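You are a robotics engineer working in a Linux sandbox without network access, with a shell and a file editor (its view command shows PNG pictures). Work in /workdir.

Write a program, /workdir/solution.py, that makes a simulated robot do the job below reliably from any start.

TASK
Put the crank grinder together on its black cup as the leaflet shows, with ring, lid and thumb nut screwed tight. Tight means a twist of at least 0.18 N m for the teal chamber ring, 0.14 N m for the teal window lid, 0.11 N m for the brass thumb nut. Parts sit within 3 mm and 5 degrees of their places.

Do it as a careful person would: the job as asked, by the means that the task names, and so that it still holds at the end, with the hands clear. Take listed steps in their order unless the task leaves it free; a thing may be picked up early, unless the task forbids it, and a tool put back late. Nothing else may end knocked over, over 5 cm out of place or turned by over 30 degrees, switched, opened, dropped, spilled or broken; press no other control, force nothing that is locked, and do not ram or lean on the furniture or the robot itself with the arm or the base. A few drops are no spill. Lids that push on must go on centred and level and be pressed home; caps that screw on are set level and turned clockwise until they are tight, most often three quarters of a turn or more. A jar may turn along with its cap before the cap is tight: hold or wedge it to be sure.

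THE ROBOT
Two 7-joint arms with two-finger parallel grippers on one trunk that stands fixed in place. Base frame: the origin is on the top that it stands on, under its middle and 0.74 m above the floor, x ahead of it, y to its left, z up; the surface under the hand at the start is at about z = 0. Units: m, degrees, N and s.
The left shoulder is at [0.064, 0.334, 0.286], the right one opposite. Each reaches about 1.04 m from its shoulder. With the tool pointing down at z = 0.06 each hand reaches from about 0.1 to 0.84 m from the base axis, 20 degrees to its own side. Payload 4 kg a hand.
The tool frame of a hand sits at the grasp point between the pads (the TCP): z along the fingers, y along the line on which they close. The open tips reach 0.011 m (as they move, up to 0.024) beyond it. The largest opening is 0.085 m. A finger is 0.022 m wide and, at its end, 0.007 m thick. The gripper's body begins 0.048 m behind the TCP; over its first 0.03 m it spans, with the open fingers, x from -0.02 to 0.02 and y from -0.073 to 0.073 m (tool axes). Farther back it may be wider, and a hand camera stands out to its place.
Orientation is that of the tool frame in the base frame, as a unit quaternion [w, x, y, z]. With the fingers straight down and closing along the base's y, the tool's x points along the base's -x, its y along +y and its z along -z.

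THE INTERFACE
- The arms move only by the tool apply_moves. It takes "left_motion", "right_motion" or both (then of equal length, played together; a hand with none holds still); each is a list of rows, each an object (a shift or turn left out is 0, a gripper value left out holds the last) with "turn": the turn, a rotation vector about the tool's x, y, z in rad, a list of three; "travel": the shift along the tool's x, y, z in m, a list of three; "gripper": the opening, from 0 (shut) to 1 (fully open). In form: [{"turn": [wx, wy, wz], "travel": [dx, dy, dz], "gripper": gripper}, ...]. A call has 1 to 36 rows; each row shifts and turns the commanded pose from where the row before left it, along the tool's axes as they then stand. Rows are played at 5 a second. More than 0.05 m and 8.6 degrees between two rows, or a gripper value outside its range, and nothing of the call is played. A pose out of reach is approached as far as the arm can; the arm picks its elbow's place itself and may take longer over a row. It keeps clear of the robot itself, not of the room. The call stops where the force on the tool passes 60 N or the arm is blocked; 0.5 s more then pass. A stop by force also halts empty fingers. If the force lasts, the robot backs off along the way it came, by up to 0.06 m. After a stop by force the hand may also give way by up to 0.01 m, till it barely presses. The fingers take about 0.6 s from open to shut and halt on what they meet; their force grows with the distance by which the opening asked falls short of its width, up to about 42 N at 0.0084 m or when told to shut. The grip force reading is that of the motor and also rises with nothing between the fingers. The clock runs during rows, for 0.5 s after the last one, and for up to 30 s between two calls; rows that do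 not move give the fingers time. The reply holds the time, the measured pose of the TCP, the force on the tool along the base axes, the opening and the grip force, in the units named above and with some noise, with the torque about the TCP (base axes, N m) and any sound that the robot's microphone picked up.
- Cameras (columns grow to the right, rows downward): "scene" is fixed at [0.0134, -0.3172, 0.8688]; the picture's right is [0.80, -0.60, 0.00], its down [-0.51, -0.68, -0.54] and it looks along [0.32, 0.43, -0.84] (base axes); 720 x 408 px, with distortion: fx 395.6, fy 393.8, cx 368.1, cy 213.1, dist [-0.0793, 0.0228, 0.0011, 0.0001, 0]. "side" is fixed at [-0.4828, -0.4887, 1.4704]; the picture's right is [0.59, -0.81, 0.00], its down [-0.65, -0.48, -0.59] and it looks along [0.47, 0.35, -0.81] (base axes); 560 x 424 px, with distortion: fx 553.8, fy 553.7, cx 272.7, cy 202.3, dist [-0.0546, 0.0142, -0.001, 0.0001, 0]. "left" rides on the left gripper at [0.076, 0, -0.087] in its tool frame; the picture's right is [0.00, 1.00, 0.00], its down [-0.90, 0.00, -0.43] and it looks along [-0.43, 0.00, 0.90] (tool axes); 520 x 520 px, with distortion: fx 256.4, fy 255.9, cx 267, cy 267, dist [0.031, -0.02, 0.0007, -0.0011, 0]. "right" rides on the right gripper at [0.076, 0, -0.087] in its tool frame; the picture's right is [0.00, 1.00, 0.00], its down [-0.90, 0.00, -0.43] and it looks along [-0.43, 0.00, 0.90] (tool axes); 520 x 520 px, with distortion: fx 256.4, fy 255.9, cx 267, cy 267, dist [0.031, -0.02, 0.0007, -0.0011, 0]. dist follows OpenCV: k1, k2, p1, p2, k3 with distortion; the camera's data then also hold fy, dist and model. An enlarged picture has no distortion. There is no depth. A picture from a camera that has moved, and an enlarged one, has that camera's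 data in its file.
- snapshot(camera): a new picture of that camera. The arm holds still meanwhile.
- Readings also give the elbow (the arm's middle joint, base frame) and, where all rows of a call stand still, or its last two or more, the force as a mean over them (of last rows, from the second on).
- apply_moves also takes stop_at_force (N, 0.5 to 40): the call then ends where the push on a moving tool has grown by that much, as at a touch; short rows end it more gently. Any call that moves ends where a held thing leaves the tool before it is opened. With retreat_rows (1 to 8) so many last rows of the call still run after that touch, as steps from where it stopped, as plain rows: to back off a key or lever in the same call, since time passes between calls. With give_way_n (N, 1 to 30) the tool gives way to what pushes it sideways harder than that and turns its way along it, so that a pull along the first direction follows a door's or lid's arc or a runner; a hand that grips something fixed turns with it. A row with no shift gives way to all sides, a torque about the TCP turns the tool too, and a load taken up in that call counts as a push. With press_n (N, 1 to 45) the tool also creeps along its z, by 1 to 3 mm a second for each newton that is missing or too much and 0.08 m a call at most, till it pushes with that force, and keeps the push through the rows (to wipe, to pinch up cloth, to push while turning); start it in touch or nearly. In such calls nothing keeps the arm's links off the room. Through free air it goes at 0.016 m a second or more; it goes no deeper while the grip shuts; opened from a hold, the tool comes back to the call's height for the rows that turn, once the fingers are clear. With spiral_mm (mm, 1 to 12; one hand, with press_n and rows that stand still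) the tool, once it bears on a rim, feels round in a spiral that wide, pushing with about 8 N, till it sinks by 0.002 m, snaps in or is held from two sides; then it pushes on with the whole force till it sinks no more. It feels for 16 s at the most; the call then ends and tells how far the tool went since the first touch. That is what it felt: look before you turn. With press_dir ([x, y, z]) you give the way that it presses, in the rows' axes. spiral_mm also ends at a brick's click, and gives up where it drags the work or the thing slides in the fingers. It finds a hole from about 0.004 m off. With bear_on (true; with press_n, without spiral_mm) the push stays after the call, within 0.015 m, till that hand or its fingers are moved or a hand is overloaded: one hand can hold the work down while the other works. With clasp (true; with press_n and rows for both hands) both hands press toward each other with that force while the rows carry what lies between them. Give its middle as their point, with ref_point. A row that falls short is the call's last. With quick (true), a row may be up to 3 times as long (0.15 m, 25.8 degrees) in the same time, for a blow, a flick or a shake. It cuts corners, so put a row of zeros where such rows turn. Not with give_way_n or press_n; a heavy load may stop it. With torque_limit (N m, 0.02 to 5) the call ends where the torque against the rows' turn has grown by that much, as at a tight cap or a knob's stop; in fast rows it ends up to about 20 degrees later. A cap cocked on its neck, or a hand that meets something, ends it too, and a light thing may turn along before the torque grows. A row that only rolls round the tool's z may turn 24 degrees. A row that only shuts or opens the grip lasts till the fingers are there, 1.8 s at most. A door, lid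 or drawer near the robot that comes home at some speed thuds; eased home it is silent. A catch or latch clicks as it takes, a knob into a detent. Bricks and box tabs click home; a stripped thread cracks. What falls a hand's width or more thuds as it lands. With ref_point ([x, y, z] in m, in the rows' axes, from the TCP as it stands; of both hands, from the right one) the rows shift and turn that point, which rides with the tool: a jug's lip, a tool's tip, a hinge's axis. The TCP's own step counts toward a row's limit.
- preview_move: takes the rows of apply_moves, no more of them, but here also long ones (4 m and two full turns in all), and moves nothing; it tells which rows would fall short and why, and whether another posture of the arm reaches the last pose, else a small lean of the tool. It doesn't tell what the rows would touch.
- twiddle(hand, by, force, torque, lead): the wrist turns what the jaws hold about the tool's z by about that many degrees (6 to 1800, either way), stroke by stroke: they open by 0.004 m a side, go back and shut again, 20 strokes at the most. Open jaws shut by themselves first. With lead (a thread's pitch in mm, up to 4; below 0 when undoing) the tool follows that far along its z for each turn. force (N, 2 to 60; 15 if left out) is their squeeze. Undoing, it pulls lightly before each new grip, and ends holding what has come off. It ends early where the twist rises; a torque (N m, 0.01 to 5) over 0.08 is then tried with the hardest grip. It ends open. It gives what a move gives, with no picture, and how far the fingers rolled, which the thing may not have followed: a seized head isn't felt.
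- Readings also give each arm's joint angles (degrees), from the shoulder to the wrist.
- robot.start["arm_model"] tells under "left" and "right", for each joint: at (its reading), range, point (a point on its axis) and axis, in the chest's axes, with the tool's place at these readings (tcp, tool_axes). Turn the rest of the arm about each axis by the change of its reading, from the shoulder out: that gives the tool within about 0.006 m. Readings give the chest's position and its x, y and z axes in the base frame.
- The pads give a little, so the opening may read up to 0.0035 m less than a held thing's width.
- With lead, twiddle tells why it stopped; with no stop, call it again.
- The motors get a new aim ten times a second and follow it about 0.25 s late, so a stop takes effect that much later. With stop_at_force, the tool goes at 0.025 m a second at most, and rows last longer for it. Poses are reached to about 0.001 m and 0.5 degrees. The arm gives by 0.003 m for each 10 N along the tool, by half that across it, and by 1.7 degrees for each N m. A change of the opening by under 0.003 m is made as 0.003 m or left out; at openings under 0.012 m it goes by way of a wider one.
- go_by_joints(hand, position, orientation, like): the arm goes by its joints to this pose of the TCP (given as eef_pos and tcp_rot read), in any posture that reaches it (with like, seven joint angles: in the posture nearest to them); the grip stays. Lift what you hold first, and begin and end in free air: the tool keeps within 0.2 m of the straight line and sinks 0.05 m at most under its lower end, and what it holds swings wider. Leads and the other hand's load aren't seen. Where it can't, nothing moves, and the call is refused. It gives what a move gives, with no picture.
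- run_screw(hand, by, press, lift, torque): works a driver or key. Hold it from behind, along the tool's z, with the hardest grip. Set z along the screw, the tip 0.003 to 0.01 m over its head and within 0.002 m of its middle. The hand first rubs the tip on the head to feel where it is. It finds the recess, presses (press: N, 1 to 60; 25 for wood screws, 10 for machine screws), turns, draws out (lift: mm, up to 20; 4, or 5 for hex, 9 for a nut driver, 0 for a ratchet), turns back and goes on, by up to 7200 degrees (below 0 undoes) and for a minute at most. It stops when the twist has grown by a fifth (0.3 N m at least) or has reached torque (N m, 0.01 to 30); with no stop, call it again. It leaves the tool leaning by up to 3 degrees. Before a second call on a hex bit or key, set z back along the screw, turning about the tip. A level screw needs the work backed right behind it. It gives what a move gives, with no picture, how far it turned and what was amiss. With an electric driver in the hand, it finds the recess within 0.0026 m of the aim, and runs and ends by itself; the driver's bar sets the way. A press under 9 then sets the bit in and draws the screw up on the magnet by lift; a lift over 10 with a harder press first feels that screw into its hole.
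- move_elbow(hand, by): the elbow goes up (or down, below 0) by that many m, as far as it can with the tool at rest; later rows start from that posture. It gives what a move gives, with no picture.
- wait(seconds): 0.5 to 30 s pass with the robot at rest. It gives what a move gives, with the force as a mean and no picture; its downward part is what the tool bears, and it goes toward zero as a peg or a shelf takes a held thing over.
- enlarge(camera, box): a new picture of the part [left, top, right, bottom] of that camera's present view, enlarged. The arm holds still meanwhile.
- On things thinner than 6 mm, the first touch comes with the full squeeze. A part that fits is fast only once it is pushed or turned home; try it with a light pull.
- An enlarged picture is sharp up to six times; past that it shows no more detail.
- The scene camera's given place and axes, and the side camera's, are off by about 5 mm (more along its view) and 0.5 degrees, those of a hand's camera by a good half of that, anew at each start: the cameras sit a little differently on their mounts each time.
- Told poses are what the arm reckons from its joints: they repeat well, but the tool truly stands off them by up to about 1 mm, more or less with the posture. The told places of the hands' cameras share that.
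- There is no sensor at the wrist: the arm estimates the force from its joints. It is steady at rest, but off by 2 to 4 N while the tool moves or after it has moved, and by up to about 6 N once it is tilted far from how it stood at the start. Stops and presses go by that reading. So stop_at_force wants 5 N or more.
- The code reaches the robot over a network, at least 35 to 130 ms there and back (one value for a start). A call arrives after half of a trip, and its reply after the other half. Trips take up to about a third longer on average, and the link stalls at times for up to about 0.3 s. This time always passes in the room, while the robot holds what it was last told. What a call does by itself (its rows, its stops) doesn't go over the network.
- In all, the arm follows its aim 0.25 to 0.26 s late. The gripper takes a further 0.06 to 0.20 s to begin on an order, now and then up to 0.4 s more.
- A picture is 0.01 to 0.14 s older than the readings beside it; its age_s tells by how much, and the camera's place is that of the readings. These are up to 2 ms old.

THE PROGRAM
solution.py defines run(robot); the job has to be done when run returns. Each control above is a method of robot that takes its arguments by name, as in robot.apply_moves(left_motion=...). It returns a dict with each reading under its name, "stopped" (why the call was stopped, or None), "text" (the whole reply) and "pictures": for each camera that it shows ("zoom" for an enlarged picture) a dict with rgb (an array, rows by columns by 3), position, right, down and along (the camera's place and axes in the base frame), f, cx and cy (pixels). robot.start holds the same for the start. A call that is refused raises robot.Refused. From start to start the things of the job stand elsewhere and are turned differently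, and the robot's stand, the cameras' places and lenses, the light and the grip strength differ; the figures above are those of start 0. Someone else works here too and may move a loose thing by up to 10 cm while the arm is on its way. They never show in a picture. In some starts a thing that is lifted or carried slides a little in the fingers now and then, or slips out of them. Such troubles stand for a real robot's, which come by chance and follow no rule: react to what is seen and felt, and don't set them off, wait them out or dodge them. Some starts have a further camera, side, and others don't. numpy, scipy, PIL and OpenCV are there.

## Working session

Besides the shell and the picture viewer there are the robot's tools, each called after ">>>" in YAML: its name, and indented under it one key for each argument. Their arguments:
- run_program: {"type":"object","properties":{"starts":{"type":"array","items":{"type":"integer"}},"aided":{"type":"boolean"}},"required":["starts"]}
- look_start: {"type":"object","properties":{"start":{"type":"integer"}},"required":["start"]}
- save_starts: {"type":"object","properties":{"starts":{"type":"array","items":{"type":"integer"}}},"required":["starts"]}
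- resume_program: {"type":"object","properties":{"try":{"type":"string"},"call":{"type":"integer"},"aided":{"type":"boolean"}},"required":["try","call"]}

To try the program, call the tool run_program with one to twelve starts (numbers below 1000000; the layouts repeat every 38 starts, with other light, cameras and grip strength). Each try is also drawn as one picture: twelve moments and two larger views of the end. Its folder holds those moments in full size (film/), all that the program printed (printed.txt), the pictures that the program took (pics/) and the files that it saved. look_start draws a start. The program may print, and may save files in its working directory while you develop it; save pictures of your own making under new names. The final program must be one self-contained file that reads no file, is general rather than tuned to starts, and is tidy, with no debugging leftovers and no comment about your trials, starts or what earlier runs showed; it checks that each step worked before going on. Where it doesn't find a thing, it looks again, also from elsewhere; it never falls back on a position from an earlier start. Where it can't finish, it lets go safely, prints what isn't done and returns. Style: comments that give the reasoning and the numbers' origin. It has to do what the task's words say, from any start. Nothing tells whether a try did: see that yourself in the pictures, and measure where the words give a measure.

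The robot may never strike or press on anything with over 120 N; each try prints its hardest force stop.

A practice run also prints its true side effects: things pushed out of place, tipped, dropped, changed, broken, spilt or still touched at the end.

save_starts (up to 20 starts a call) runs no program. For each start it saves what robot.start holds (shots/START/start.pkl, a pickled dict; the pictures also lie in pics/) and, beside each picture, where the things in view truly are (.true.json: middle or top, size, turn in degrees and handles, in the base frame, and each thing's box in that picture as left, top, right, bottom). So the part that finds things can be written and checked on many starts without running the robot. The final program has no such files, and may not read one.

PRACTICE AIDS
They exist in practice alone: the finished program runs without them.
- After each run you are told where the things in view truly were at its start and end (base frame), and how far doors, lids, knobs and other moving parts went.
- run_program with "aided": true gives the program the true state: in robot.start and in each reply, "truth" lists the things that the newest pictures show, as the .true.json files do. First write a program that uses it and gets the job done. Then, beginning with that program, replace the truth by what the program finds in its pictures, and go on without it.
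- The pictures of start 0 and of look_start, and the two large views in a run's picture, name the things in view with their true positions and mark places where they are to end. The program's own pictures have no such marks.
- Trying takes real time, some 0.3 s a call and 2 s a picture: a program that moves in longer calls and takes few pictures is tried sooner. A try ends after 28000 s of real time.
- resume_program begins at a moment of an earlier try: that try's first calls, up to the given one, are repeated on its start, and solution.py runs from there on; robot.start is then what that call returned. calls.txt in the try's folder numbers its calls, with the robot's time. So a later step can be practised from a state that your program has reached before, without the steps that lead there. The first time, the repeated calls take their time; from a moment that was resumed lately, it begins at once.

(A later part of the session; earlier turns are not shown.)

```bash
cd /workdir && cat src/a_head.py src/c_arm.py src/d_rig.py
```

```text
"""Assemble the crank grinder on its black cup."""
from collections import namedtuple

import cv2
import numpy as np
from scipy.optimize import least_squares
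from scipy.spatial.transform import Rotation

MM = 0.001
UP = np.array([0.0, 0.0, 1.0])
HANDS = ("left", "right")
OTHER = {"left": "right", "right": "left"}


class Trouble(Exception):
    """A step did not work out; the caller may look again and repeat it."""


class Slipped(Trouble):
    """The held part has left the fingers."""


# ---------------------------------------------------------------- geometry

def vec(*values):
    return np.array(values, float)


def norm(v):
    return np.linalg.norm(v, axis=-1)


def wrap(angle, period=360.0):
    return (angle + period / 2) % period - period / 2


def heading(v):
    return np.degrees(np.arctan2(v[..., 1], v[..., 0]))


def toward(yaw):
    """Level unit vector(s) with the given heading in degrees."""
    a = np.radians(yaw)
    return np.stack([np.cos(a), np.sin(a), np.zeros_like(a)], -1)


def rotation(rotvec):
    """Matrices for an array of rotation vectors (rad)."""
    rotvec = np.array(rotvec, float)
    return Rotation.from_rotvec(rotvec.reshape(-1, 3)).as_matrix().reshape(rotvec.shape + (3,))


def rotvec(matrix):
    return Rotation.from_matrix(matrix.reshape(-1, 3, 3)).as_rotvec().reshape(matrix.shape[:-1])


def spin(yaw):
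    return rotation(np.radians(yaw)[..., None] * UP)


def apply(matrix, v):
    return np.einsum("...ij,...j->...i", matrix, v)


# A tool pose is six numbers: the TCP, the yaw in degrees (the heading of the tool's x, where the
# camera sits) and the level rotation vector, in degrees, by which the tool leans from straight
# down. Yaw is never wrapped, so a straight line between two poses says which way the wrist rolls.
DOWN = np.diag([1.0, -1.0, -1.0])


def pose_at(point, yaw, pitch=0.0):
    """A positive pitch swings the fingers toward the camera's side and the wrist away from it."""
    return np.r_[point, yaw, -pitch * toward(yaw + 90.0)[:2]]


def axes_of(pose):
    lean = np.concatenate([pose[..., 4:6], np.zeros_like(pose[..., :1])], -1)
    return rotation(np.radians(lean)) @ spin(pose[..., 3]) @ DOWN


def pose_of(point, axes):
    hinge = np.cross(-UP, axes[:, 2])
    lean = hinge * np.arctan2(norm(hinge), -axes[2, 2]) / max(norm(hinge), 1e-12)
    return np.r_[point, heading(rotation(-lean) @ axes[:, 0]), np.degrees(lean[:2])]


def shifted(pose, shift):
    return pose + np.r_[shift, 0.0, 0.0, 0.0]


def reach(gap):
    """How far the finger tips stand beyond the TCP: 11 mm when open, and more as the 57.5 mm
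    links swing in (24 mm when shut, as the robot's description says)."""
    return 0.011 + np.sqrt(0.0575 ** 2 - (gap / 2 - 0.0056) ** 2) - 0.044


# ---------------------------------------------------------------- arms and obstacles

class Arm:
    """Kinematics of one arm from the robot's own model, for whole arrays of postures at once."""

    def __init__(self, start, hand):
        model = start["arm_model"][hand]
        chest, origin = np.array(start["chest axes"]).T, np.array(start["chest position"])
        self.at, self.range = np.array(model["at"]), np.array(model["range"])
        self.points = np.array(model["point"]) @ chest.T + origin
        self.axes = np.array(model["axis"]) @ chest.T
        self.axes /= norm(self.axes)[:, None]
        self.tcp = chest @ model["tcp"] + origin
        self.tool = chest @ np.array(model["tool_axes"]).T
        # With all joints at zero the arm points straight up: that shows the lengths of upper
        # arm, forearm and hand, and the sense in which each joint counts.
        tcp, self.zero_tool, points, axes = self.forward(np.zeros(7))
        self.sense = np.sign(axes[:, 1] + axes[:, 2])
        self.shoulder = np.r_[points[0, :2], points[1, 2]]
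        self.lengths = np.diff([points[1, 2], points[3, 2], points[5, 2], tcp[2]])

    def forward(self, q):
        """TCP, tool axes, and a point and the direction of each joint's axis."""
        turns = rotation(np.radians(q - self.at)[..., None] * self.axes)
        total, shift = np.broadcast_to(np.eye(3), q.shape[:-1] + (3, 3)), np.zeros(q.shape[:-1] + (3,))
        points, axes = [], []
        for i in range(7):
            points.append(total @ self.points[i] + shift)
            axes.append(total @ self.axes[i])
            total = total @ turns[..., i, :, :]
            shift = points[-1] - total @ self.points[i]
        return total @ self.tcp + shift, total @ self.tool, np.stack(points, -2), np.stack(axes, -2)

    def upright(self, poses):
        """Joint angles with the elbow straight up, good to a degree or two; NaN out of reach."""
        upper, fore, hand = self.lengths
        tool = axes_of(poses)
        wrist = poses[..., :3] - hand * tool[..., 2] - self.shoulder
        span = norm(wrist)
        with np.errstate(invalid="ignore"):
            elbow = np.arccos((span ** 2 - upper ** 2 - fore ** 2) / (2 * upper * fore))
        swing = np.arctan2(wrist[..., 1], wrist[..., 0])
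        lift = np.arccos(wrist[..., 2] / span) - np.arctan2(fore * np.sin(elbow), upper + fore * np.cos(elbow))
        forearm = spin(np.degrees(swing)) @ rotation(np.nan_to_num(lift + elbow)[..., None] * vec(0, 1, 0))
        rest = np.swapaxes(forearm, -1, -2) @ tool @ self.zero_tool.T
        angles = [swing, lift, 0 * swing, elbow, np.arctan2(rest[..., 1, 2], rest[..., 0, 2]),
                  np.arccos(np.clip(rest[..., 2, 2], -1, 1)), np.arctan2(rest[..., 2, 1], -rest[..., 2, 0])]
        return np.degrees(np.stack(angles, -1)) * self.sense

    def follow(self, q, paths):
        """Joint angles along paths (path, step, 6). apply_moves makes the least joint motion
        for each step, so the same rule foretells its postures; NaN where it would fall short."""
        q = np.tile(q, (len(paths), 1))
        tools, out = axes_of(paths), np.empty(paths.shape[:2] + (7,))
        lost = np.zeros(len(paths), bool)
        for k in range(paths.shape[1]):
            for _ in range(2):
                tcp, tool, points, axes = self.forward(q)
                error = np.concatenate([paths[:, k, :3] - tcp, rotvec(tools[:, k] @ np.swapaxes(tool, 1, 2))], 1)
                jac = np.concatenate([np.cross(axes, tcp[:, None] - points), axes], 2)
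                gain = np.linalg.solve(np.swapaxes(jac, 1, 2) @ jac + 1e-4 * np.eye(6), error[..., None])
                q = q + np.degrees(jac @ gain)[..., 0]
            lost |= norm(error[:, :3]) > 0.01
            out[:, k] = np.where(lost[:, None], np.nan, q)
        return out

    def slack(self, q):
        """Degrees to the nearest joint limit. A nearly straight elbow or wrist counts as a limit
        too: there the joints have to race for the tool to keep its line."""
        room = np.minimum(q - self.range[:, 0], self.range[:, 1] - q).min(-1)
        return np.nan_to_num(np.minimum(room, np.minimum(q[..., 3] - 20, np.abs(q[..., 5]) - 4)), nan=-99.0)

    def balls(self, q, gap):
        """Centres and radii of balls that cover hand, forearm and upper arm."""
        tcp, tool, points, _ = self.forward(np.nan_to_num(q))
        hand = hand_balls(gap)
        share = np.linspace(0, 1, 6)[1:, None]
        wrist, elbow = points[..., 5:6, :], points[..., 3:4, :]
        centres = [tcp[..., None, :] + hand[:, :3] @ np.swapaxes(tool, -1, -2),
                   wrist + share * (elbow - wrist), elbow + share * (self.shoulder - elbow)]
        return np.concatenate(centres, -2), np.r_[hand[:, 3], [0.052] * 5, [0.062] * 5]


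def hand_balls(gap):
    """x, y, z and radius in the tool frame, measured on pictures that one hand took of the other."""
    tip, balls = reach(gap), []
    for side in (-1, 1):
        balls += [(x, side * (gap / 2 + 0.004), tip - 0.005, 0.005) for x in (-0.006, 0.006)]
        balls += [(x, side * (gap / 2 + 0.007), tip - back, 0.008) for x in (-0.004, 0.004) for back in (0.015, 0.028)]
        balls += [(0, side * (gap / 2 + 0.013), tip - 0.052, 0.02),
                  (0, side * (0.042 + gap / 6), -0.058, 0.02), (0, side * (0.042 + gap / 6), -0.08, 0.02),
                  (0.058, side * 0.022, -0.15, 0.03)]
    balls += [(0, 0, -0.072, 0.026), (-0.04, 0, -0.098, 0.027), (0.083, 0, -0.097, 0.023), (0.055, 0, -0.113, 0.012)]
    balls += [(0, 0, z, 0.042) for z in (-0.12, -0.16, -0.21)] + [(0, 0, z, 0.05) for z in (-0.26, -0.31)]
    return np.array(balls)


# An obstacle is a function that gives the distance of points from its surface.

def outside(*excess):
    excess = np.stack(excess)
    return np.linalg.norm(np.maximum(excess, 0), axis=0) + np.minimum(excess.max(0), 0)


def drum(centre, radius, height):
    return lambda p: outside(norm(p[..., :2] - centre[:2]) - radius, p[..., 2] - height)


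def block(centre, yaw, size):
    def distance(p):
        excess = np.abs((p - centre) @ spin(yaw)) - np.array(size) / 2
        return outside(*np.moveaxis(excess, -1, 0))
    return distance


def rod(a, b, radius):
    def distance(p):
        share = np.clip((p - a) @ (b - a) / norm(b - a) ** 2, 0, 1)
        return norm(p - a - share[..., None] * (b - a)) - radius
    return distance


# The leaflet is a 420 x 297 mm board that leans back by 27 degrees on a stand 193 mm deep.
BOARD_WIDTH, BOARD_LENGTH, BOARD_LEAN, BOARD_DEPTH = 0.42, 0.297, np.radians(27), 0.193


def easel(foot, yaw):
    """foot: the middle of the board's lower edge; yaw: the heading from its face to its back."""
    def distance(p):
        back, side, up = np.moveaxis((p - foot) @ spin(yaw), -1, 0)
        return outside(up * np.sin(BOARD_LEAN) - back * np.cos(BOARD_LEAN), back - BOARD_DEPTH,
                       np.abs(side) - BOARD_WIDTH / 2, up - BOARD_LENGTH * np.cos(BOARD_LEAN))
    return distance


# The robot's trunk, measured on pictures: a round foot, a neck, a flat bracket and a pole that leans back.
TRUNK = [drum(vec(0, 0), 0.053, 0.037), drum(vec(0, 0), 0.038, 0.08),
         block(vec(-0.018, 0, 0.086), 0.0, (0.178, 0.058, 0.03)), rod(vec(0, 0, 0.09), vec(-0.14, 0, 0.7), 0.024),
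         rod(vec(-0.14, 0, 0.7), vec(-0.08, 0, 0.95), 0.07)]


# ---------------------------------------------------------------- moving

FULL_GAP = 0.085
SHUT = 0.0


def opening(gap):
    return float(np.clip(gap / FULL_GAP, 0.0, 1.0))


def polyline(corners, step, turn=8.0):
    """Poses along straight legs, at most `step` and `turn` degrees apart. Each corner comes twice,
    so that the arm, which follows 0.25 s late, does not cut it."""
    poses = []
    for a, b in zip(corners[:-1], corners[1:]):
        d = b - a
        count = int(np.ceil(max(norm(d[:3]) / step, (abs(d[3]) + norm(d[4:])) / turn, 1e-6)))
        poses += [a] * bool(poses) + list(np.linspace(a, b, count + 1)[1:])
    return np.array(poses)


def rows_along(start, poses):
    poses = np.vstack([start, poses])
    tools = axes_of(poses)
    back = np.swapaxes(tools[:-1], 1, 2)
    return [{"travel": t.tolist(), "turn": w.tolist()}
            for t, w in zip(apply(back, np.diff(poses[:, :3], axis=0)), rotvec(back @ tools[1:]))]


class Rig:
    """The robot's readings, and motion that keeps clear of the obstacles it is told about."""

    def __init__(self, robot):
        self.robot = robot
        self.state = dict(robot.start)
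        self.arms = {hand: Arm(robot.start, hand) for hand in HANDS}
        # Each arm stands on a column of 47 mm radius with the shoulder's housing on top.
        self.body = TRUNK + [drum(arm.shoulder, 0.05, 0.3) for arm in self.arms.values()]
        self.housings = [rod(arm.shoulder - 0.06 * UP, arm.shoulder, 0.072) for arm in self.arms.values()]
        self.random = np.random.default_rng(0)
        # Rows count from the pose last commanded, which friction keeps up to 1 mm from the measured one.
        self.aims = {hand: self.pose(hand) for hand in HANDS}

    def call(self, name, **arguments):
        try:
            reply = getattr(self.robot, name)(**arguments)
        except self.robot.Refused as refusal:
            raise Trouble(f"{name} was refused: {refusal}") from None
        self.state.update(reply)
        return reply

    def pose(self, hand):
        w, x, y, z = self.state[hand + "_tcp_rot"]
        return pose_of(np.array(self.state[hand + "_eef_pos"]), Rotation.from_quat([x, y, z, w]).as_matrix())

    def joints(self, hand):
        return np.array(self.state[hand + "_joint angles"])

    def gap(self, hand):
        return float(np.clip(self.state[hand + "_finger_gap"], 0.0, FULL_GAP))

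    def play(self, hand, rows, **options):
        """Plays rows, 36 to a call. Returns why they stopped early, or None."""
        for first in range(0, len(rows), 36):
            batch = rows[first:first + 36]
            stopped = self.call("apply_moves", **{hand + "_motion": batch}, **options)["stopped"]
            if stopped:
                self.aims[hand] = self.pose(hand)
                if "left the tool" in stopped:
                    raise Slipped(stopped)
                return stopped
            point, tool = self.aims[hand][:3], axes_of(self.aims[hand])
            for row in batch:
                point, tool = point + tool @ row.get("travel", np.zeros(3)), tool @ rotation(row.get("turn", np.zeros(3)))
            self.aims[hand] = pose_of(point, tool)
        return None

    def glide(self, hand, poses, **options):
        return self.play(hand, rows_along(self.aims[hand], poses), **options)

    def line(self, hand, goal, step=0.02, **options):
        """Straight to a nearby pose, rolling the short way round."""
        start = self.aims[hand].copy()
        start[3] = goal[3] - wrap(goal[3] - start[3])
        return self.glide(hand, polyline([start, goal], step), **options)

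    def shift(self, hand, by, step=0.02, **options):
        return self.line(hand, shifted(self.aims[hand], by), step, **options)

    def set_gap(self, hand, gap):
        self.play(hand, [{"gripper": opening(gap)}])

    def clearance(self, hand, q, gap, obstacles, load=None, other=None):
        """Least distance, for each posture, of the arm and its load (balls in the tool frame)
        from the obstacles, the table, the robot's body and the other arm (joints, gap)."""
        arm = self.arms[hand]
        centres, radii = arm.balls(q, gap)
        if load is not None:
            tcp, tool, _, _ = arm.forward(np.nan_to_num(q))
            centres = np.concatenate([tcp[..., None, :] + load[:, :3] @ np.swapaxes(tool, -1, -2), centres], -2)
            radii = np.r_[load[:, 3], radii]
        # The upper arm starts at its own shoulder, so it is left out against the body.
        low, low_radii = centres[..., :-5, :], radii[:-5]
        gaps = [(obstacle(low) - low_radii).min(-1) for obstacle in obstacles + self.body + self.housings]
        gaps.append((TRUNK[-2](centres) - radii).min(-1))
        # The table's height is known to a millimetre, so it needs less room than what was seen.
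        gaps.append((low[..., 2] - low_radii).min(-1) + 0.012)
        if other is not False:
            others, other_radii = self.arms[OTHER[hand]].balls(*(other or (self.joints(OTHER[hand]), self.gap(OTHER[hand]))))
            squares = (centres ** 2).sum(-1)[..., None] + (others ** 2).sum(-1) - 2 * centres @ others.T
            gaps.append((np.sqrt(np.abs(squares)) - radii[:, None] - other_radii).min((-1, -2)))
        return np.min(gaps, 0)

    def reachable(self, hand, start, poses):
        """The robot's own check, which also knows how far it keeps from itself."""
        picked = poses[np.unique(np.linspace(0, len(poses) - 1, 36).round().astype(int))]
        return "every row is in reach" in self.call("preview_move", **{hand + "_motion": rows_along(start, picked)})["text"]

    def routes(self, start, goal, attempt):
        """Corners of candidate paths: first straight and over the top, then by random detours."""
        middle = (start + goal) / 2
        top = max(start[2], goal[2])
        raised = lambda pose, z: np.r_[pose[:2], z, pose[3:]]
        if attempt == 0:
            yield [start, goal]
            for z in top + vec(0.0, 0.04, 0.1, 0.2):
                yield [start, raised(start, z), raised(goal, z), goal]
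            return
        for _ in range(25):
            scatter = self.random.normal(size=6) * vec(0.05, 0.05, 0, 25, 4, 4) * attempt
            via = raised(middle + scatter, min(start[2], goal[2]) + self.random.choice([0, 0.03, 0.08, 0.16]) * attempt)
            z = max(via[2], top)
            yield [start, via, goal]
            yield [start, raised(start, z), raised(via, z), raised(goal, z), goal]

    def plan(self, hand, goal, obstacles, load=None, then=(), step=0.04, margin=0.015, attempts=4):
        """Poses of a clear path to the goal from which the poses `then` can be reached in turn, or None."""
        arm, start, gap = self.arms[hand], self.aims[hand], self.gap(hand)
        goals = [goal + vec(0, 0, 0, 360 * k, 0, 0) for k in range(-2, 3) if abs(goal[3] + 360 * k - start[3]) < 400]
        slack_now = arm.slack(self.joints(hand))
        for attempt in range(attempts):
            routes = [route for end in goals for route in self.routes(start, end, attempt)]
            paths = [np.vstack([start, polyline(route, 0.02)]) for route in routes]
            tails = [polyline([path[-1]] + [pose + path[-1] - goal for pose in then], 0.03) if then else path[-1:]
                     for path in paths]
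            count = max(len(path) + len(tail) for path, tail in zip(paths, tails))
            poses = np.array([np.vstack([path, tail] + [tail[-1]] * (count - len(path) - len(tail)))
                              for path, tail in zip(paths, tails)])
            joints = arm.follow(self.joints(hand), poses)
            costs = []
            for index in np.flatnonzero(arm.slack(joints).min(1) > min(2.5, slack_now - 0.5)):
                path = paths[index]
                clear = self.clearance(hand, joints[index, :len(path)], gap, obstacles, load)
                # A path that begins or ends in a tight spot has to gain room as it leaves the spot.
                need = np.minimum.reduce([np.full(len(path), margin)] + [
                    clear[end] - 0.002 + 0.1 * norm(path[:, :3] - path[end, :3]) for end in (0, -1)])
                if (clear >= need).all() and clear[-1] > 0:
                    # Height costs extra with a load: what slips from low down stays upright.
                    height = 0 if load is None else 600 * path[:, 2].mean()
                    costs.append((len(path) + height, index))
            for _, index in sorted(costs)[:3]:
                if self.reachable(hand, start, poses[index, 1:]):
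                    return polyline(routes[index], step)
        return None

    def travel(self, hand, goal, obstacles, load=None, then=(), **options):
        step = 0.04 if load is None else 0.025
        path = self.plan(hand, goal, obstacles, load, then, step, **options)
        if path is None:
            raise Trouble(f"the {hand} arm finds no clear way")
        stopped = self.glide(hand, path)
        if stopped or norm(self.pose(hand)[:3] - goal[:3]) > 0.005:
            raise Trouble(f"the {hand} arm fell short ({stopped})")
```

```bash
cd /workdir && cat src/e_view.py src/f_parts.py src/g_eyes.py
```

```text
# ---------------------------------------------------------------- pictures and outlines

class View:
    """A picture with its camera. For a hand camera, `tool` is the hand's pose and `mount` the
    camera's error on it: a shift (m) and a turn (rad), both in the tool's axes."""

    def __init__(self, picture, tool=None, mount=None):
        self.picture, self.tool = picture, tool
        self.rgb = np.asarray(picture["rgb"])
        self.size = vec(*self.rgb.shape[1::-1])
        self.focal = vec(picture["f"], picture.get("fy", picture["f"]))
        self.middle = vec(picture["cx"], picture["cy"])
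        self.dist = picture.get("dist")
        self.remount(np.zeros(6) if mount is None else mount)

    def remount(self, mount):
        tool = np.eye(3) if self.tool is None else axes_of(self.tool)
        self.origin = self.picture["position"] + tool @ mount[:3]
        self.axes = rotation(tool @ mount[3:]) @ np.array([self.picture[k] for k in ("right", "down", "along")]).T

    def project(self, points):
        local = (points - self.origin) @ self.axes
        xy = local[..., :2] / np.maximum(local[..., 2:], 1e-3)
        if self.dist is not None:
            k1, k2, p1, p2, k3 = self.dist
            x, y = xy[..., 0], xy[..., 1]
            # Beyond the picture's corners the lens polynomial would fold back into the picture.
            r2 = np.minimum(x * x + y * y, 2.5)
            xy = xy * (1 + r2 * (k1 + r2 * (k2 + r2 * k3)))[..., None] + np.stack(
                [2 * p1 * x * y + p2 * (r2 + 2 * x * x), p1 * (r2 + 2 * y * y) + 2 * p2 * x * y], -1)
        return xy * self.focal + self.middle

    def shows(self, pixels, border=0):
        return ((pixels >= border) & (pixels <= self.size - 1 - border)).all(-1)

    def scale(self, point):
        """Pixels to a metre at that point."""
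        return self.focal[0] / ((point - self.origin) @ self.axes[:, 2])


def sample(image, pixels):
    return cv2.remap(image, pixels.astype(np.float32), None, cv2.INTER_LINEAR, borderMode=cv2.BORDER_REPLICATE)


class Spot(namedtuple("Spot", "point axes")):
    """Where a part is: the middle of its underside, and its axes (z up when it stands upright)."""

    def moved(self, change):
        return Spot(self.point + change[:3], rotation(change[3:]) @ self.axes)

    def place(self, local):
        return self.point + local @ self.axes.T

    def within(self, pose):
        """The same spot in the frame of a tool pose."""
        tool = axes_of(pose)
        return Spot((self.point - pose[:3]) @ tool, tool.T @ self.axes)

    def carried(self, pose):
        """The reverse of `within`."""
        tool = axes_of(pose)
        return Spot(pose[:3] + tool @ self.point, tool @ self.axes)

    @property
    def tilt(self):
        return np.degrees(np.arccos(np.clip(self.axes[2, 2], -1, 1)))

    @property
    def yaw(self):
        return heading(self.axes[:, 0])


def standing(point, yaw=0.0):
    return Spot(np.array(point, float), spin(yaw))


class Shape:
    """The edges of a part and the solids that can hide them, in mm from the middle of its underside.
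    circles: (radius, z[, x]); lines: (x, y, z, x, y, z); tubes: (inner, outer, low, high[, x])."""

    def __init__(self, circles=(), tubes=(), lines=()):
        points, tangents, groups = [], [], []
        for radius, z, *x in circles:
            around = np.linspace(0, 360, int(24 + 3 * radius), endpoint=False)
            points.append(radius * toward(around) + vec(sum(x), 0, z))
            tangents.append(toward(around + 90))
        for line in lines:
            a, b = vec(*line[:3]), vec(*line[3:])
            points.append(np.linspace(a, b, int(3 + 1.5 * norm(b - a)))[1:-1])
            tangents.append(np.tile((b - a) / norm(b - a), (len(points[-1]), 1)))
        self.group = np.concatenate([np.full(len(p), i) for i, p in enumerate(points)])
        self.points, self.tangents = np.concatenate(points) * MM, np.concatenate(tangents)
        self.tubes = np.array([list(tube) + [0] * (5 - len(tube)) for tube in tubes]).reshape(-1, 5) * MM

    def visible(self, view, spot, gap=None):
        """Which edge points neither the part itself nor the fingers (at this gap) hide."""
        sight = (view.origin - spot.point) @ spot.axes - self.points
        rays = self.points[:, None] + (sight / norm(sight)[:, None])[:, None] * np.arange(0.7, 50, 0.7)[:, None] * MM
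        hidden = np.zeros(rays.shape[:2], bool)
        for inner, outer, low, high, x in self.tubes:
            radius = np.hypot(rays[..., 0] - x, rays[..., 1])
            hidden |= (radius >= inner) & (radius < outer) & (rays[..., 2] > low) & (rays[..., 2] < high)
        if gap is not None:
            x, y, z = np.moveaxis((spot.place(rays) - view.tool[:3]) @ axes_of(view.tool), -1, 0)
            hidden |= (np.abs(x) < 0.012) & (np.abs(np.abs(y) - gap / 2 - 0.007) < 0.0077) & (z < reach(gap) + MM)
        return ~hidden.any(1) & view.shows(view.project(spot.place(self.points)), 3)


class Tracer:
    """Lays a shape's edges on the edges in one picture."""

    def __init__(self, view, shape, gap=None):
        self.view, self.shape, self.gap = view, shape, gap
        # A logarithm makes the faint edges of black parts count like those of bright ones.
        self.image = cv2.GaussianBlur(np.log(view.rgb.astype(np.float32) + 20), (0, 0), 1.0)

    def profiles(self, spot, width):
        """For each visible edge point the picture's edge strength along its normal, a pixel apart."""
        index = np.flatnonzero(self.shape.visible(self.view, spot, self.gap))
        if len(index) < 12:
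            raise Trouble("the part is out of the picture")
        points = self.shape.points[index]
        pixels = self.view.project(spot.place(points))
        along = self.view.project(spot.place(points + 0.1 * MM * self.shape.tangents[index])) - pixels
        along /= norm(along)[:, None]
        normals = along[:, ::-1] * vec(1, -1)
        across = pixels[:, None] + np.arange(-width - 1, width + 2)[:, None] * normals[:, None]
        values = sum(sample(self.image, across + k * along[:, None]) for k in (-2, 0, 2)) / 3
        return index, pixels, normals, norm(values[:, 2:] - values[:, :-2]) / 2

    def search(self, spot, radius):
        """The shift across the part's axis, up to `radius`, that puts most of its edges on edges."""
        scale = self.view.scale(spot.point)
        width = int(radius * scale * 1.1) + 2
        index, pixels, normals, strength = self.profiles(spot, width)
        strength = np.minimum(strength, 0.12) ** 0.5
        steps = np.arange(-radius, radius, 1.5 / scale)
        grid = np.stack(np.meshgrid(steps, steps), -1).reshape(-1, 2)
        grid = grid[norm(grid) <= radius]
        points = spot.place(self.shape.points[index])
        slopes = np.array([((self.view.project(points + MM * axis) - pixels) * normals).sum(1) / MM for axis in spot.axes.T[:2]])
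        columns = np.clip(np.rint(grid @ slopes).astype(int) + width, 0, 2 * width)
        score = strength[np.arange(len(index)), columns].mean(1)
        return Spot(spot.point + spot.axes[:, :2] @ grid[score.argmax()], spot.axes), score.max()

    def match(self, spot, width):
        """Pairs each edge point with the strongest picture edge near it, to a part of a pixel."""
        index, pixels, normals, strength = self.profiles(spot, int(2 * width) + 1)
        left, mid, right = strength[:, :-2], strength[:, 1:-1], strength[:, 2:]
        offsets = np.arange(mid.shape[1]) - mid.shape[1] // 2
        peaks = np.where((mid > left) & (mid >= right) & (mid > 0.012), mid ** 0.5, 0) * np.exp(-0.5 * (offsets / width) ** 2)
        pick = np.arange(len(index)), peaks.argmax(1)
        found = peaks[pick] > 0
        a, b, c = left[pick][found], mid[pick][found], right[pick][found]
        offset = offsets[pick[1]][found] + 0.5 * (a - c) / (a - 2 * b + c)
        self.seen, self.index, self.normals = len(index), index[found], normals[found]
        self.targets = pixels[found] + offset[:, None] * self.normals
        self.weights = np.minimum(b / 0.05, 1.0) ** 0.5

    def misses(self, spot):
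        return ((self.view.project(spot.place(self.shape.points[self.index])) - self.targets) * self.normals).sum(1)

    def support(self, spot):
        """The share of the visible edge points that lie on a picture edge."""
        self.match(spot, 1.5)
        return (self.weights * (np.abs(self.misses(spot)) < 1.3)).sum() / self.seen


def solve(residuals, spread):
    """Robust least squares for a change whose entries are expected within `spread` (0: fixed)."""
    spread = np.array(spread, float)
    free = np.eye(len(spread))[spread > 0] * spread
    x = np.zeros(len(free))
    # The first round takes all points alike; later ones discount those that lie far off.
    for scale in (30.0, 2.0, 1.0, 1.0, 1.0):
        misses = residuals(x @ free)
        jac = np.array([residuals((x + 0.01 * unit) @ free) - misses for unit in np.eye(len(x))]).T / 0.01
        # Edge points err in runs, not one by one: ten of them count as one good to half a pixel.
        weights = 0.4 / (1 + (misses / scale) ** 2)
        x = x - np.linalg.solve(jac.T @ (weights[:, None] * jac) + np.eye(len(x)), jac.T @ (weights * misses) + x)
    return x @ free


def refine(tracer, start, spread, widths=(5, 3, 2, 1.5), first=None):
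    """The spot near `start` (within `spread`: shift in m, turn in rad) that fits the picture best."""
    spot = first or start
    for width in widths:
        tracer.match(spot, width)
        spot = start.moved(solve(lambda change: tracer.weights * tracer.misses(start.moved(change)), spread))
    return spot


# ---------------------------------------------------------------- the parts

def square(half, z):
    corners = [(half, half), (-half, half), (-half, -half), (half, -half)]
    return [(*a, z, *b, z) for a, b in zip(corners, corners[1:] + corners[:1])]


class Part:
    """Sizes in mm, measured on enlarged pictures. width: between the jaws; tip: height of the
    finger tips over the part's underside when it is held; seat: height of its underside in the
    finished grinder; bulk: upright drums (x, radius, height) that cover it."""

    def __init__(self, name, width, tip, seat, bulk, **edges):
        self.name, self.width, self.tip, self.seat = name, width * MM, tip * MM, seat * MM
        self.bulk = np.array(bulk) * MM
        self.radius, self.height = (self.bulk[:, 0] + self.bulk[:, 1]).max(), self.bulk[:, 2].max()
        self.shape = Shape(**edges)

    def obstacles(self, spot):
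        return [drum(spot.place(vec(x, 0, 0)), radius, spot.point[2] + height) for x, radius, height in self.bulk]


CUP = Part("cup", 56, 3, 0, [(0, 28, 21)],
           circles=[(28, 15.5), (21.97, 20.35), (22.8, 21.2), (24, 21.3), (24.9, 20.2)],
           tubes=[(22.1, 27.8, 0, 15.3), (22.1, 24.7, 0, 20.1)])
SCREEN = Part("screen", 49, 5.5, 17.2, [(0, 24.5, 12.4)],
              circles=[(24.55, 11.7), (23.8, 12.5), (18.42, 12)], tubes=[(18.5, 24.4, 4, 11.6)])
RING = Part("ring", 56, 12, 16.2, [(0, 28, 33)],
            circles=[(27.95, 27.5), (21.95, 32.3), (22.8, 33.1), (24, 33.2), (24.7, 32)],
            tubes=[(22.1, 27.8, 0, 27.3), (22.1, 24.6, 0, 31.9)])
PLATE = Part("plate", 49, 6, 45.3, [(0, 24.5, 16)],
             circles=[(24.55, 15.25), (22.28, 15.35), (22.9, 16.1), (23.85, 16.2), (1.5, 14.6)],
             tubes=[(22.4, 24.4, 4, 15.2)])
ROTOR = Part("rotor", 12, 14, 52.5, [(0, 21.5, 11), (0, 6, 41)],
             circles=[(21.55, 10.5), (6.05, 21.3), (2, 41.2), (3, 39.9)],
             tubes=[(0, 21.4, 7, 10.4), (0, 5.9, 0, 21.2), (0, 4.5, 0, 30), (0, 2.9, 0, 39.8)])
LID = Part("lid", 56, 7, 44.3, [(0, 28, 22.5)],
           circles=[(28, 21.4), (27.1, 22.5), (22.4, 22.5), (9.65, 22.5), (6.62, 22.6)], tubes=[(22.5, 27.8, 0, 21.3)])
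CRANK = Part("crank", 18, 1.5, 74.5, [(0, 12, 8), (21, 9, 8), (42, 9, 30.5)],
             circles=[(7.48, 28.15, 42.1), (5.53, 30.5, 42.1)], tubes=[(0, 7.3, 8, 28, 42.1)],
             lines=square(8.93, 7.7) + square(4.4, 7.7) + [(10, y, 7.35, 46, y, 7.35) for y in (-6.8, 6.8)])
NUT = Part("nut", 20, 2, 82.5, [(0, 10, 12)],
           circles=[(9.45, 12), (10, 11.1), (3.45, 11.45)], tubes=[(3.6, 9.8, 0, 11)])
# The order of the leaflet's eight steps.
ORDER = (CUP, SCREEN, RING, PLATE, ROTOR, LID, CRANK, NUT)
# The rotor's 8 mm square, which the crank's hole has to meet.
SHAFT = Shape(lines=square(4, 29.9) + square(4, 22), tubes=[(0, 3, 0, 40.5), (0, 3.9, 0, 29)])


# ---------------------------------------------------------------- measuring from close by

# How far a hand camera may sit off its told place (m) and turn (rad), in the tool's axes.
MOUNT_SPREAD = (0.003, 0.003, 0.006, 0.007, 0.007, 0.007)


class Eyes:
    """The hand cameras, with what has been learnt about how they sit on their hands."""

    def __init__(self, rig):
        self.rig = rig
        self.first = {hand: View(rig.robot.start["pictures"][hand], rig.pose(hand)) for hand in HANDS}
        self.mounts = {}

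    def zoom(self, hand, point, half):
        """An enlarged picture of what lies within `half` of the point."""
        first = self.first[hand]
        seen = standing(point).within(self.rig.pose(hand)).carried(first.tool).point
        # Enlarging more than six times shows no more detail.
        pixel, size = first.project(seen), max(half * first.scale(seen), first.size[0] / 12)
        if not first.shows(pixel):
            raise Trouble("the place is out of the camera's view")
        box = np.clip(np.r_[pixel - size, pixel + size], 0, np.tile(first.size, 2))
        picture = self.rig.call("enlarge", camera=hand, box=[int(v) for v in box])["pictures"]["zoom"]
        return View(picture, self.rig.pose(hand), self.mounts.get(hand))

    def tracer(self, hand, part, spot, margin):
        middle = spot.place(vec(part.bulk[:, 0].mean(), 0, 0.7 * part.height))
        half = part.radius - part.bulk[:, 0].mean() + 0.15 * part.height + margin + 0.004
        return Tracer(self.zoom(hand, middle, half), part.shape, self.rig.gap(hand))

    def calibrate(self, hand, tracers, spots, height=0.0):
        """Finds the camera's mount from views of one standing part from several sides. Each view
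        may be off by 0.15 mm of its own, as the arm's readings are."""
        middle = standing(np.r_[np.mean([spot.point[:2] for spot in spots], 0), height], spots[0].yaw)

        def arrange(x):
            for tracer in tracers:
                tracer.view.remount(x[:6])
            return [middle.moved(np.r_[np.r_[x[6:8], 0] + own, 0, 0, x[8]]) for own in x[9:].reshape(-1, 3)]

        spread = MOUNT_SPREAD + (0.005, 0.005, 0.02) + (0.00015,) * 3 * len(tracers)
        for width in (2, 2, 1.5):
            for tracer, spot in zip(tracers, spots):
                tracer.match(spot, width)
            x = solve(lambda x: np.concatenate([t.weights * t.misses(spot) for t, spot in zip(tracers, arrange(x))]), spread)
            spots = arrange(x)
        self.mounts[hand] = x[:6]
        return spots[0], min(tracer.support(spot) for tracer, spot in zip(tracers, spots))


def find(tracer, guess, radius, spread, depths=(0,), turns=((0, 0, 0),)):
    """The best fit within `radius` of the guess, tried at several depths along the line of sight
    and several turns (rotation vectors, degrees), and the share of its edges that the picture bears out."""
    sight = guess.point - tracer.view.origin
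    starts = [guess.moved(np.r_[depth * sight / norm(sight), np.radians(turn)]) for depth in depths for turn in turns]
    found = sorted((tracer.search(start, radius) for start in starts), key=lambda pair: -pair[1])
    fits = [refine(tracer, spot, spread) for spot, _ in found[:2]]
    return max(((spot, tracer.support(spot)) for spot in fits), key=lambda pair: pair[1])
```

```bash
cd /workdir && cat dev/x_base.py dev/e10.py dev/off.py dev/aid.py dev/lay.py dev/mont.py dev/build.sh
```

```text
PARTS={p.name:p for p in ORDER}
def true_spot(T,p):
    t=thing(T,p.name); return standing(np.array(t['centre'])*[1,1,0]-(0.0205*toward(t['yaw']) if p is CRANK else 0),t['yaw'])
class X:
    def __init__(s,robot,state=None):
        if 'arm_model' not in robot.start: robot.start['arm_model']=pickle.load(open('/workdir/shots/4/start.pkl','rb'))['arm_model']
        s.g=Rig(robot); s.robot=robot
        if state is None:
            s.e=Eyes(s.g); T=robot.start['truth']; s.T=T
            s.loose={p:true_spot(T,p) for p in ORDER}; s.stack=s.loose.pop(CUP); s.on=[CUP]
        else:
            d=pickle.load(open(state,'rb')); s.T=d['T']; s.e=Eyes.__new__(Eyes); s.e.rig=s.g; s.e.mounts=d['mounts']
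            s.e.first={h:View(dict(p,rgb=np.zeros((520,520,3),np.uint8)),t) for h,(p,t) in d['first'].items()}
            s.loose={PARTS[n]:Spot(*v) for n,v in d['loose'].items()}; s.stack=Spot(*d['stack']); s.on=[PARTS[n] for n in d['on']]; s.held=Spot(*d['held'])
        s.furn=true_furniture(s.T); s.k=0
    def log(s,*a): print(f"[{s.g.state['time_s']:.1f}]",*a)
    def obs(s,but=None,stack=True):
        o=list(s.furn)
        for p,sp in s.loose.items():
            if p is not but: o+=p.obstacles(sp)
        if stack:
            for p in s.on: o+=p.obstacles(standing(s.stack.point+p.seat*UP,getattr(s,'cyaw',0.)))
        return o
    def park(s,h):
        k=1 if h=='left' else -1
        s.g.travel(h,pose_at([0.42,0.56*k,0.34],30.*k),s.obs())
    def rank(s,h,poses,gap,obs,load=None):
        q=s.g.arms[h].upright(poses); sl=s.g.arms[h].slack(q).min(-1); cl=s.g.clearance(h,q,gap,obs,load,other=False).min(-1)
        return np.where((sl>3)&(cl>0.002),np.minimum(cl,0.012)*1000+np.minimum(sl,25)/5-np.abs(q[...,6]).max(-1)/100,-99)
    def see(s,h,p,guess,radius=0.006,spread=(.002,.002,.001,0,0,0),name=None,**kw):
        tr=s.e.tracer(h,p,guess,radius); sp,su=find(tr,guess,radius,spread,**kw)
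        s.k+=1; im=tr.view.rgb[:,:,::-1].copy()
        for u in tr.view.project(sp.place(p.shape.points[p.shape.visible(tr.view,sp,tr.gap)])): cv2.circle(im,tuple(np.int32(u*16)),12,(0,255,0),-1,cv2.LINE_AA,4)
        nm=f'v{s.k:02d}_{name or p.name}'; cv2.imwrite(nm+'_o.png',im); dump(tr.view.picture,nm,pose=tr.view.tool,mount=s.e.mounts.get(h),gap=tr.gap,spot=tuple(sp),guess=tuple(guess),part=p.name)
        s.log('see',nm,'d',(sp.point-guess.point)*1000,'z',round(sp.point[2]*1000,2),'tilt',round(sp.tilt,2),'su',round(float(su),2))
        s.su=su; return sp,tr
    def calib(s,h):
        g=s.g; trs=[];sps=[]; az=heading(s.stack.point-g.arms[h].shoulder); P=s.on[-1]; top=s.stack.point+(P.seat+P.height)*UP
        for dy,dz,off in ((-100,0.05,0),(0,0.045,0.07),(0,0.11,0),(100,0.05,0)):
            g.travel(h,pose_at(top+dz*UP-off*toward(az+dy),az+dy),s.obs())
            sp,tr=s.see(h,P,standing(s.stack.point+P.seat*UP),0.008,(.003,.003,.003,0,0,0),depths=np.arange(-0.014,0.0141,0.002)); trs.append(tr); sps.append(sp)
        sps[0]=standing(np.r_[sps[0].point[:2],sps[0].point[2]]); sp,su=s.e.calibrate(h,trs,sps,P.seat); s.stack=standing(sp.point*[1,1,0]); s.log('mount',h,s.e.mounts[h],su)
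    def pick(s,h,p):
        g=s.g; sp=s.loose[p]; gap=min(p.width+0.018,FULL_GAP)
        yaws=sp.yaw+vec(0,180) if p is CRANK else np.arange(0,360,10.)
        grasp=lambda sp,y:pose_at(sp.point+(p.tip+reach(p.width))*UP,y)
        lift=p.height-p.tip+0.02
        poses=np.array([[shifted(grasp(sp,y),d*UP) for d in (0,lift)] for y in yaws]); sc=s.rank(h,poses,gap,s.obs(p)); i=sc.argmax(); y=yaws[i]
        g.set_gap(h,FULL_GAP); g.travel(h,poses[i,1],s.obs(),then=[poses[i,0]])
        sp,_=s.see(h,p,sp,spread=(.002,.002,.001,0,0,.05*(p is CRANK)))
        if s.su<0.55:
            s.loose[p]=true_spot(g.call('snapshot',camera=h)['truth'],p); return s.pick(h,p)
        if p is CRANK: y=sp.yaw+180*i
        sp=standing(sp.point*[1,1,0],sp.yaw)
        g.set_gap(h,gap); g.line(h,shifted(grasp(sp,y),0.015*UP)); g.line(h,grasp(sp,y),0.005); s.log('grasp err',(g.pose(h)-grasp(sp,y))[:3]*1000); g.set_gap(h,SHUT); s.log('gap',g.gap(h),g.state[h+'_grip_force'])
        s.held=sp.within(g.pose(h)); del s.loose[p]; g.shift(h,0.045*UP,0.015)
    def load(s,p):
        b=[np.r_[s.held.place(vec(x,0,0.01)+(r-0.01)*toward(a)),0.01] for x,r,hh in p.bulk for a in np.arange(0,360,45.)]
        return np.array(b)
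    def tool_for(s,spot,yaw):
        R=axes_of(pose_at([0,0,0],yaw)); a=R@s.held.axes[:,2]; w=np.cross(a,UP); R=rotation(w*np.arcsin(norm(w))/max(norm(w),1e-9))@R
        o=pose_of(spot-R@s.held.point,R); o[3]=yaw; return o
    def hover(s,h,p,below,yaw=None):
        g=s.g; top=max(q.seat+q.height for q in s.on)
        az=heading(s.stack.point-g.arms[h].shoulder); y=az if yaw is None else yaw
        over=s.tool_for(s.stack.point+(top+0.012)*UP,y); look=shifted(over,-0.07*toward(y))
        g.travel(h,look,s.obs(),s.load(p),then=[over])
        sp,tr=s.see(h,below,standing(s.stack.point+below.seat*UP,getattr(s,'cyaw',0.)),name='stack_'+below.name); s.stack=standing(sp.point*[1,1,0])
        return y,top
    def inhand(s,h,p):
        g=s.g; guess=s.held.carried(g.pose(h)); sp,_=s.see(h,p,guess,0.003,(.002,.002,.002,.05,.05,.03*(p is CRANK)),name='held_'+p.name,depths=(-.003,0,.003),turns=np.arange(-12,13,3.)[:,None]*axes_of(g.pose(h))[:,1]); s.held=sp.within(g.pose(h)); s.log('held',s.held.point*1000)
        return sp
    def lower(s,h,p,y,top,entry):
        g=s.g; assert g.gap(h)>p.width-0.004; at=lambda z:s.tool_for(s.stack.point+z*UP,y)
        g.line(h,at(top+0.012)); s.log('over err',(g.pose(h)-at(top+0.012))*[1000,1000,1000,1,1,1])
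        g.line(h,at(entry+0.003),0.003); s.log('hover err',(g.pose(h)-at(entry+0.003))*[1000,1000,1000,1,1,1])
        st=g.line(h,at(p.seat-0.002),0.001,stop_at_force=6); s.report(h,p,st)
    def report(s,h,p,st=None):
        g=s.g; sp=s.held.carried(g.pose(h)); s.log('  rel',(sp.point-s.stack.point)*1000,'seat',p.seat*1000,'yaw',round(g.pose(h)[3],1),'F',g.state[h+'_wrist_force'],'T',g.state[h+'_torque'],'gap',g.gap(h),g.state[h+'_grip_force'],(st or '')[:70],[(t['name'].split()[-1],t['yaw'],t['centre'][2]) for t in g.state.get('truth',[]) if t['name'].split()[-1] in ('cup',p.name) or p is NUT and 'crank' in t['name'] or p is LID and 'ring' in t['name'] or p is CRANK and 'rotor' in t['name']])
    def turn(s,h,p,by,step=8,**kw):
        g=s.g; R=axes_of(g.pose(h)); n=int(abs(by)/step); ax=R.T@-UP
        o=g.call('apply_moves',**{h+'_motion':[{'turn':(ax*np.radians(by/n)).tolist()}]*n},ref_point=s.held.point.tolist(),**kw); s.report(h,p,o['stopped'])
        extra=[l for l in o['text'].split('\n') if not l.startswith(('left_','right_','chest','time'))]; extra=[l for l in extra if 'joints allow' not in l]; extra and print('     ',extra); return o['stopped']
    def regrip(s,h,p,z,back=280,tip=None):
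        g=s.g; g.set_gap(h,p.width+0.014)
        if back: g.play(h,[{'turn':[0,0,-np.radians(20)]}]*int(back/20))
        sp,_=s.see(h,p,standing(np.r_[g.pose(h)[:2],z]),0.004)
        for i in range(2): g.line(h,pose_at(sp.point+((tip or p.tip)+reach(p.width))*UP,g.pose(h)[3]),0.003)
        g.set_gap(h,SHUT); s.held=sp.within(g.pose(h)); s.stack=standing(sp.point*[1,1,0]); s.report(h,p,'shut')
    def side(s,point,yaw,pitch,width,inset=0.010):
        p=pose_at(point,yaw,pitch); return shifted(p,-(reach(width)-inset)*axes_of(p)[:,2])
    def two(s,p,hz):
        g=s.g; res=[]; obs=s.obs(stack=False)
        grid=[(y,th,L) for y in np.arange(0,360,10.) for th in (80,90) for L in (0.03,0.045,0.06,0.08,0.11)]
        grips=np.array([s.side(s.stack.point+(L+hz)*UP,y,th,0.056) for y,th,L in grid]); back=grips.copy(); back[:,:3]-=0.06*axes_of(grips)[:,:,2]
        for B in HANDS:
            A=OTHER[B]; sc=s.rank(B,np.stack([grips,back],1),FULL_GAP,obs); sc=sc-100*np.array(grid)[:,2]
            for i in np.argsort(-sc)[:40]:
                if sc[i]<-50: break
                y,th,L=grid[i]; ys=y+vec(-30,-15,0,15,30); P=np.array([[pose_at(s.stack.point+(L+p.seat+p.tip+reach(0.056))*UP,a+d) for d in (20,0,-20)] for a in ys])
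                qa=g.arms[A].upright(P); qb=g.arms[B].upright(grips[i]); sa=s.rank(A,P,0.07,obs)
                ca,ra=g.arms[A].balls(qa[:,1],0.07); cb,rb=g.arms[B].balls(qb,FULL_GAP); mut=(norm(ca[:,-12:,None]-cb[-12:])-ra[-12:,None]-rb[-12:]).min((1,2))
                tot=sc[i]+sa+np.minimum(mut,0.25)*50; j=tot.argmax(); res.append((round(float(tot[j]),1),B,tuple(map(float,grid[i])),float(ys[j]),round(float(mut[j]),4),grips[i],back[i]))
        res.sort(key=lambda r:-r[0])
        for r in res[:5]: print(r[:5])
        return res[0]
    def shaft(s,tr,sp):
        t=Tracer(tr.view,SHAFT); ys=np.arange(0,90,1.); sc=np.array([(np.minimum(t.profiles(standing(sp.point,a),1)[3],0.15)**0.5).mean() for a in ys])
        s.log('shaft',ys[sc.argmax()],round(sc.max(),3),round(np.median(sc),3),'true',thing(s.g.state['truth'],'rotor')['yaw']%90); return ys[sc.argmax()]
    def release(s,h,p,up=0.05):
        g=s.g; g.set_gap(h,min(p.width+0.018,FULL_GAP)); g.shift(h,up*UP,0.015); s.on.append(p); g.set_gap(h,FULL_GAP)
        sp,_=s.see(h,p,standing(s.stack.point+p.seat*UP,getattr(s,'cyaw',0.)),0.004,(.002,.002,.003,.03,.03,.03*(p is CRANK)),name='check_'+p.name,depths=np.arange(-0.008,0.0041,0.002))
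    def save(s,name): pickle.dump(dict(T=s.T,loose={p.name:tuple(v) for p,v in s.loose.items()},stack=tuple(s.stack),on=[p.name for p in s.on],held=tuple(getattr(s,'held',s.stack)),mounts=s.e.mounts,first={h:({k:v for k,v in f.picture.items() if k!='rgb'},f.tool) for h,f in s.e.first.items()}),open(name,'wb'))
def run(robot):
    g=Rig(robot); T=robot.start['truth']; obs=[lambda p:p[...,2]-0.28]; t0=time.time()
    def err(h): d=g.pose(h)-g.aims[h]; d[3]=wrap(d[3]); return np.round(d*[1000,1000,1000,1,1,1],1)
    def go(h,pose):
        try: g.travel(h,pose,obs)
        except Trouble as e: print('TROUBLE',h,pose,e,g.joints(h)); return False
        E.append(err(h)); return True
    E=[]
    for h in HANDS: g.shift(h,[0,0,max(0,0.40-g.pose(h)[2])],0.04); E.append(err(h))
    for h in HANDS:
        q=g.joints(h); t=g.state['time_s']
        try: o=g.call('move_elbow',hand=h,by=0.3); print(h,q,'->',g.joints(h),round(g.state['time_s']-t,1),o['stopped'],err(h))
        except Trouble as e: print(e)
    park=lambda s,pitch:pose_at([0.36,0.46*s,0.40],0.,pitch)
    sides=sorted((('left',1),('right',-1)),key=lambda k:-k[1]*g.pose(k[0])[1])
    for h,s in sides: go(h,park(s,-20))
    for h,s in sides:
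        for i,p in enumerate((park(s,-20),pose_at([0.27,0.15*s,0.40],0,-15),pose_at([0.33,0.12*s,0.40],0,20),park(s,15))):
            if i and not go(h,p): continue
            o=g.call('snapshot',camera=h); dump(o['pictures'][h],f'survey_{h}{i}',truth=o['truth'],pose=g.pose(h),joints={k:g.joints(k) for k in HANDS})
    g.set_gap('left',0); print('grip',g.state['left_grip_force'],'err',np.abs(E).mean(0).round(2),np.abs(E).max(0),E[-1],'real',round(time.time()-t0))
import glob,sys,os,pickle,json,time
for f in sorted(glob.glob('/workdir/src/[a-y]_*.py')): exec(compile(open(f).read(),f,'exec'))
exec(open('/workdir/dev/aid.py').read())
sys.path.insert(0,'/workdir/dev'); from mont import mont
def load(name,mount=None):
    d=pickle.load(open(name+'.pk','rb')); d['rgb']=np.ascontiguousarray(cv2.imread(name+'.png')[:,:,::-1]); return View(d,d.get('pose'),mount)
def overlay(view,shape,spot,gap=None,k=1,gamma=0.7,text=''):
    im=cv2.resize(view.rgb[:,:,::-1],None,fx=k,fy=k,interpolation=cv2.INTER_CUBIC); im=(255*(im/255.)**gamma).astype(np.uint8)
    for u in view.project(spot.place(shape.points[shape.visible(view,spot,gap)])): cv2.circle(im,tuple(np.int32(((u+.5)*k-.5)*16)),12,(0,0,255) if im[...,2].mean()<1.3*im[...,1].mean() else (0,255,0),-1,cv2.LINE_AA,4)
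    cv2.putText(im,text,(4,22),0,0.7,(0,255,255),2)
    return im

import pickle, time
np.set_printoptions(precision=4, suppress=True, linewidth=170)
def thing(T,n): return [t for t in T if n in t['name']][0]
NAMES=['cup','screen','ring','plate','rotor','lid','crank','nut']
def true_furniture(T):
    out=[]
    for t in T:
        c=np.array(t['centre'])
        if t['name']=='leaflet': out.append(easel(c*[1,1,0]-0.0965*toward(t['yaw']+90.),t['yaw']+90.))
        if 'carton' in t['name']: out.append(block(c,float(t['yaw']),t['size']))
    return out
def dump(pic,name,**extra):
    cv2.imwrite(name+'.png',pic['rgb'][:,:,::-1]); d={k:v for k,v in pic.items() if k!='rgb'}; d.update(extra); pickle.dump(d,open(name+'.pk','wb'))
import json,glob,numpy as np,cv2
def truth(i):
    T={}
    for f in sorted(glob.glob(f'/workdir/shots/{i}/pics/*.true.json')):
        d=json.load(open(f)); d=d['things'] if isinstance(d,dict) and 'things' in d else d
        for t in d:
            k=t['name']+(('L' if t['centre'][1]>0 else 'R') if 'carton' in t['name'] else '')
            T[k]=t
    return list(T.values())
if __name__=='__main__':
    im=np.full((900,1100,3),255,np.uint8); P=lambda p:(int(550-p[1]*650),int(700-p[0]*650))
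    col={'cup':(0,0,0),'screen':(0,200,255),'ring':(150,150,0),'plate':(0,0,255),'rotor':(200,0,150),'lid':(200,200,0),'crank':(128,128,128),'nut':(0,120,200)}
    for i in range(38):
        T=truth(i); s=''
        for t in T:
            n=t['name'].split()[-1]; c=t['centre']
            if n in col: cv2.circle(im,P(c),5,col[n],-1)
            else:
                a=np.radians(t['yaw']); u=np.array([np.cos(a),np.sin(a)])*t['size'][0]/2; v=np.array([-np.sin(a),np.cos(a)])*t['size'][1]/2; c2=np.array(c[:2])
                cv2.polylines(im,[np.array([P(c2+x*u+y*v) for x,y in((1,1),(1,-1),(-1,-1),(-1,1))])],True,(0,160,0) if n=='leaflet' else (60,120,200),1)
                s+=f" {n[:4]}({c[0]:.2f},{c[1]:.2f},{t['yaw']:.0f})"
        cup=[t for t in T if 'cup' in t['name']]
        print(i,len(T),cup and cup[0]['centre'][:2],s)
    for c,r in(((0,0),.053),((.06,.33),.05),((.06,-.33),.05)): cv2.circle(im,P(c),int(r*650),(255,0,0),2)
    for x in np.arange(-.2,1.01,.2): cv2.line(im,P((x,.8)),P((x,-.8)),(220,220,220)); cv2.putText(im,f'{x:.1f}',P((x,.83)),0,.4,0)
    for y in np.arange(-.8,.81,.2): cv2.line(im,P((-.2,y)),P((1,y)),(220,220,220)); cv2.putText(im,f'{y:.1f}',P((-.25,y)),0,.4,0)
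    cv2.imwrite('/tmp/lay.png',im)
import sys,cv2,numpy as np
def mont(files,cols,size=400,out='/tmp/m.png',rot=False):
    ims=[]
    for f in files:
        i=cv2.imread(f) if isinstance(f,str) else f
        o=np.zeros((size,size,3),np.uint8)
        if i is not None:
            if rot: i=cv2.rotate(i,cv2.ROTATE_180)
            k=size/max(i.shape[:2]); i=cv2.resize(i,None,fx=k,fy=k,interpolation=cv2.INTER_AREA); o[:i.shape[0],:i.shape[1]]=i[:size,:size]
        if isinstance(f,str): cv2.putText(o,f.split('/')[-1][:-4],(3,14),0,0.5,(0,255,255),1)
        ims.append(o)
    while len(ims)%cols: ims.append(np.zeros((size,size,3),np.uint8))
    cv2.imwrite(out,np.vstack([np.hstack(ims[i:i+cols]) for i in range(0,len(ims),cols)]))
if __name__=='__main__':
    a=sys.argv[1:]; rot='-r' in a; a=[x for x in a if x!='-r']
    mont(a[2:],int(a[0]),int(a[1]),rot=rot)
#!/bin/bash
# usage: dev/build.sh [extra dev files]  -> solution.py
cd /workdir; cat src/[a-y]_*.py "$@" > solution.py; python3 -m py_compile solution.py && wc -l solution.py
```

```bash
cd /workdir && ls runs/029_start38 && python3 dev/mont.py 4 390 runs/029_start38/survey_left{0,1,2,3}.png runs/029_start38/survey_right{0,1,2,3}.png runs/029_start51/survey_left{0,1,2,3}.png runs/029_start51/survey_right{0,1,2,3}.png
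```

```text
calls.txt
film
film.png
pics
printed.txt
solution.py
survey_left0.pk
survey_left0.png
survey_left1.pk
survey_left1.png
survey_left2.pk
survey_left2.png
survey_left3.pk
survey_left3.png
survey_right0.pk
survey_right0.png
survey_right1.pk
survey_right1.png
survey_right2.pk
survey_right2.png
survey_right3.pk
survey_right3.png
```

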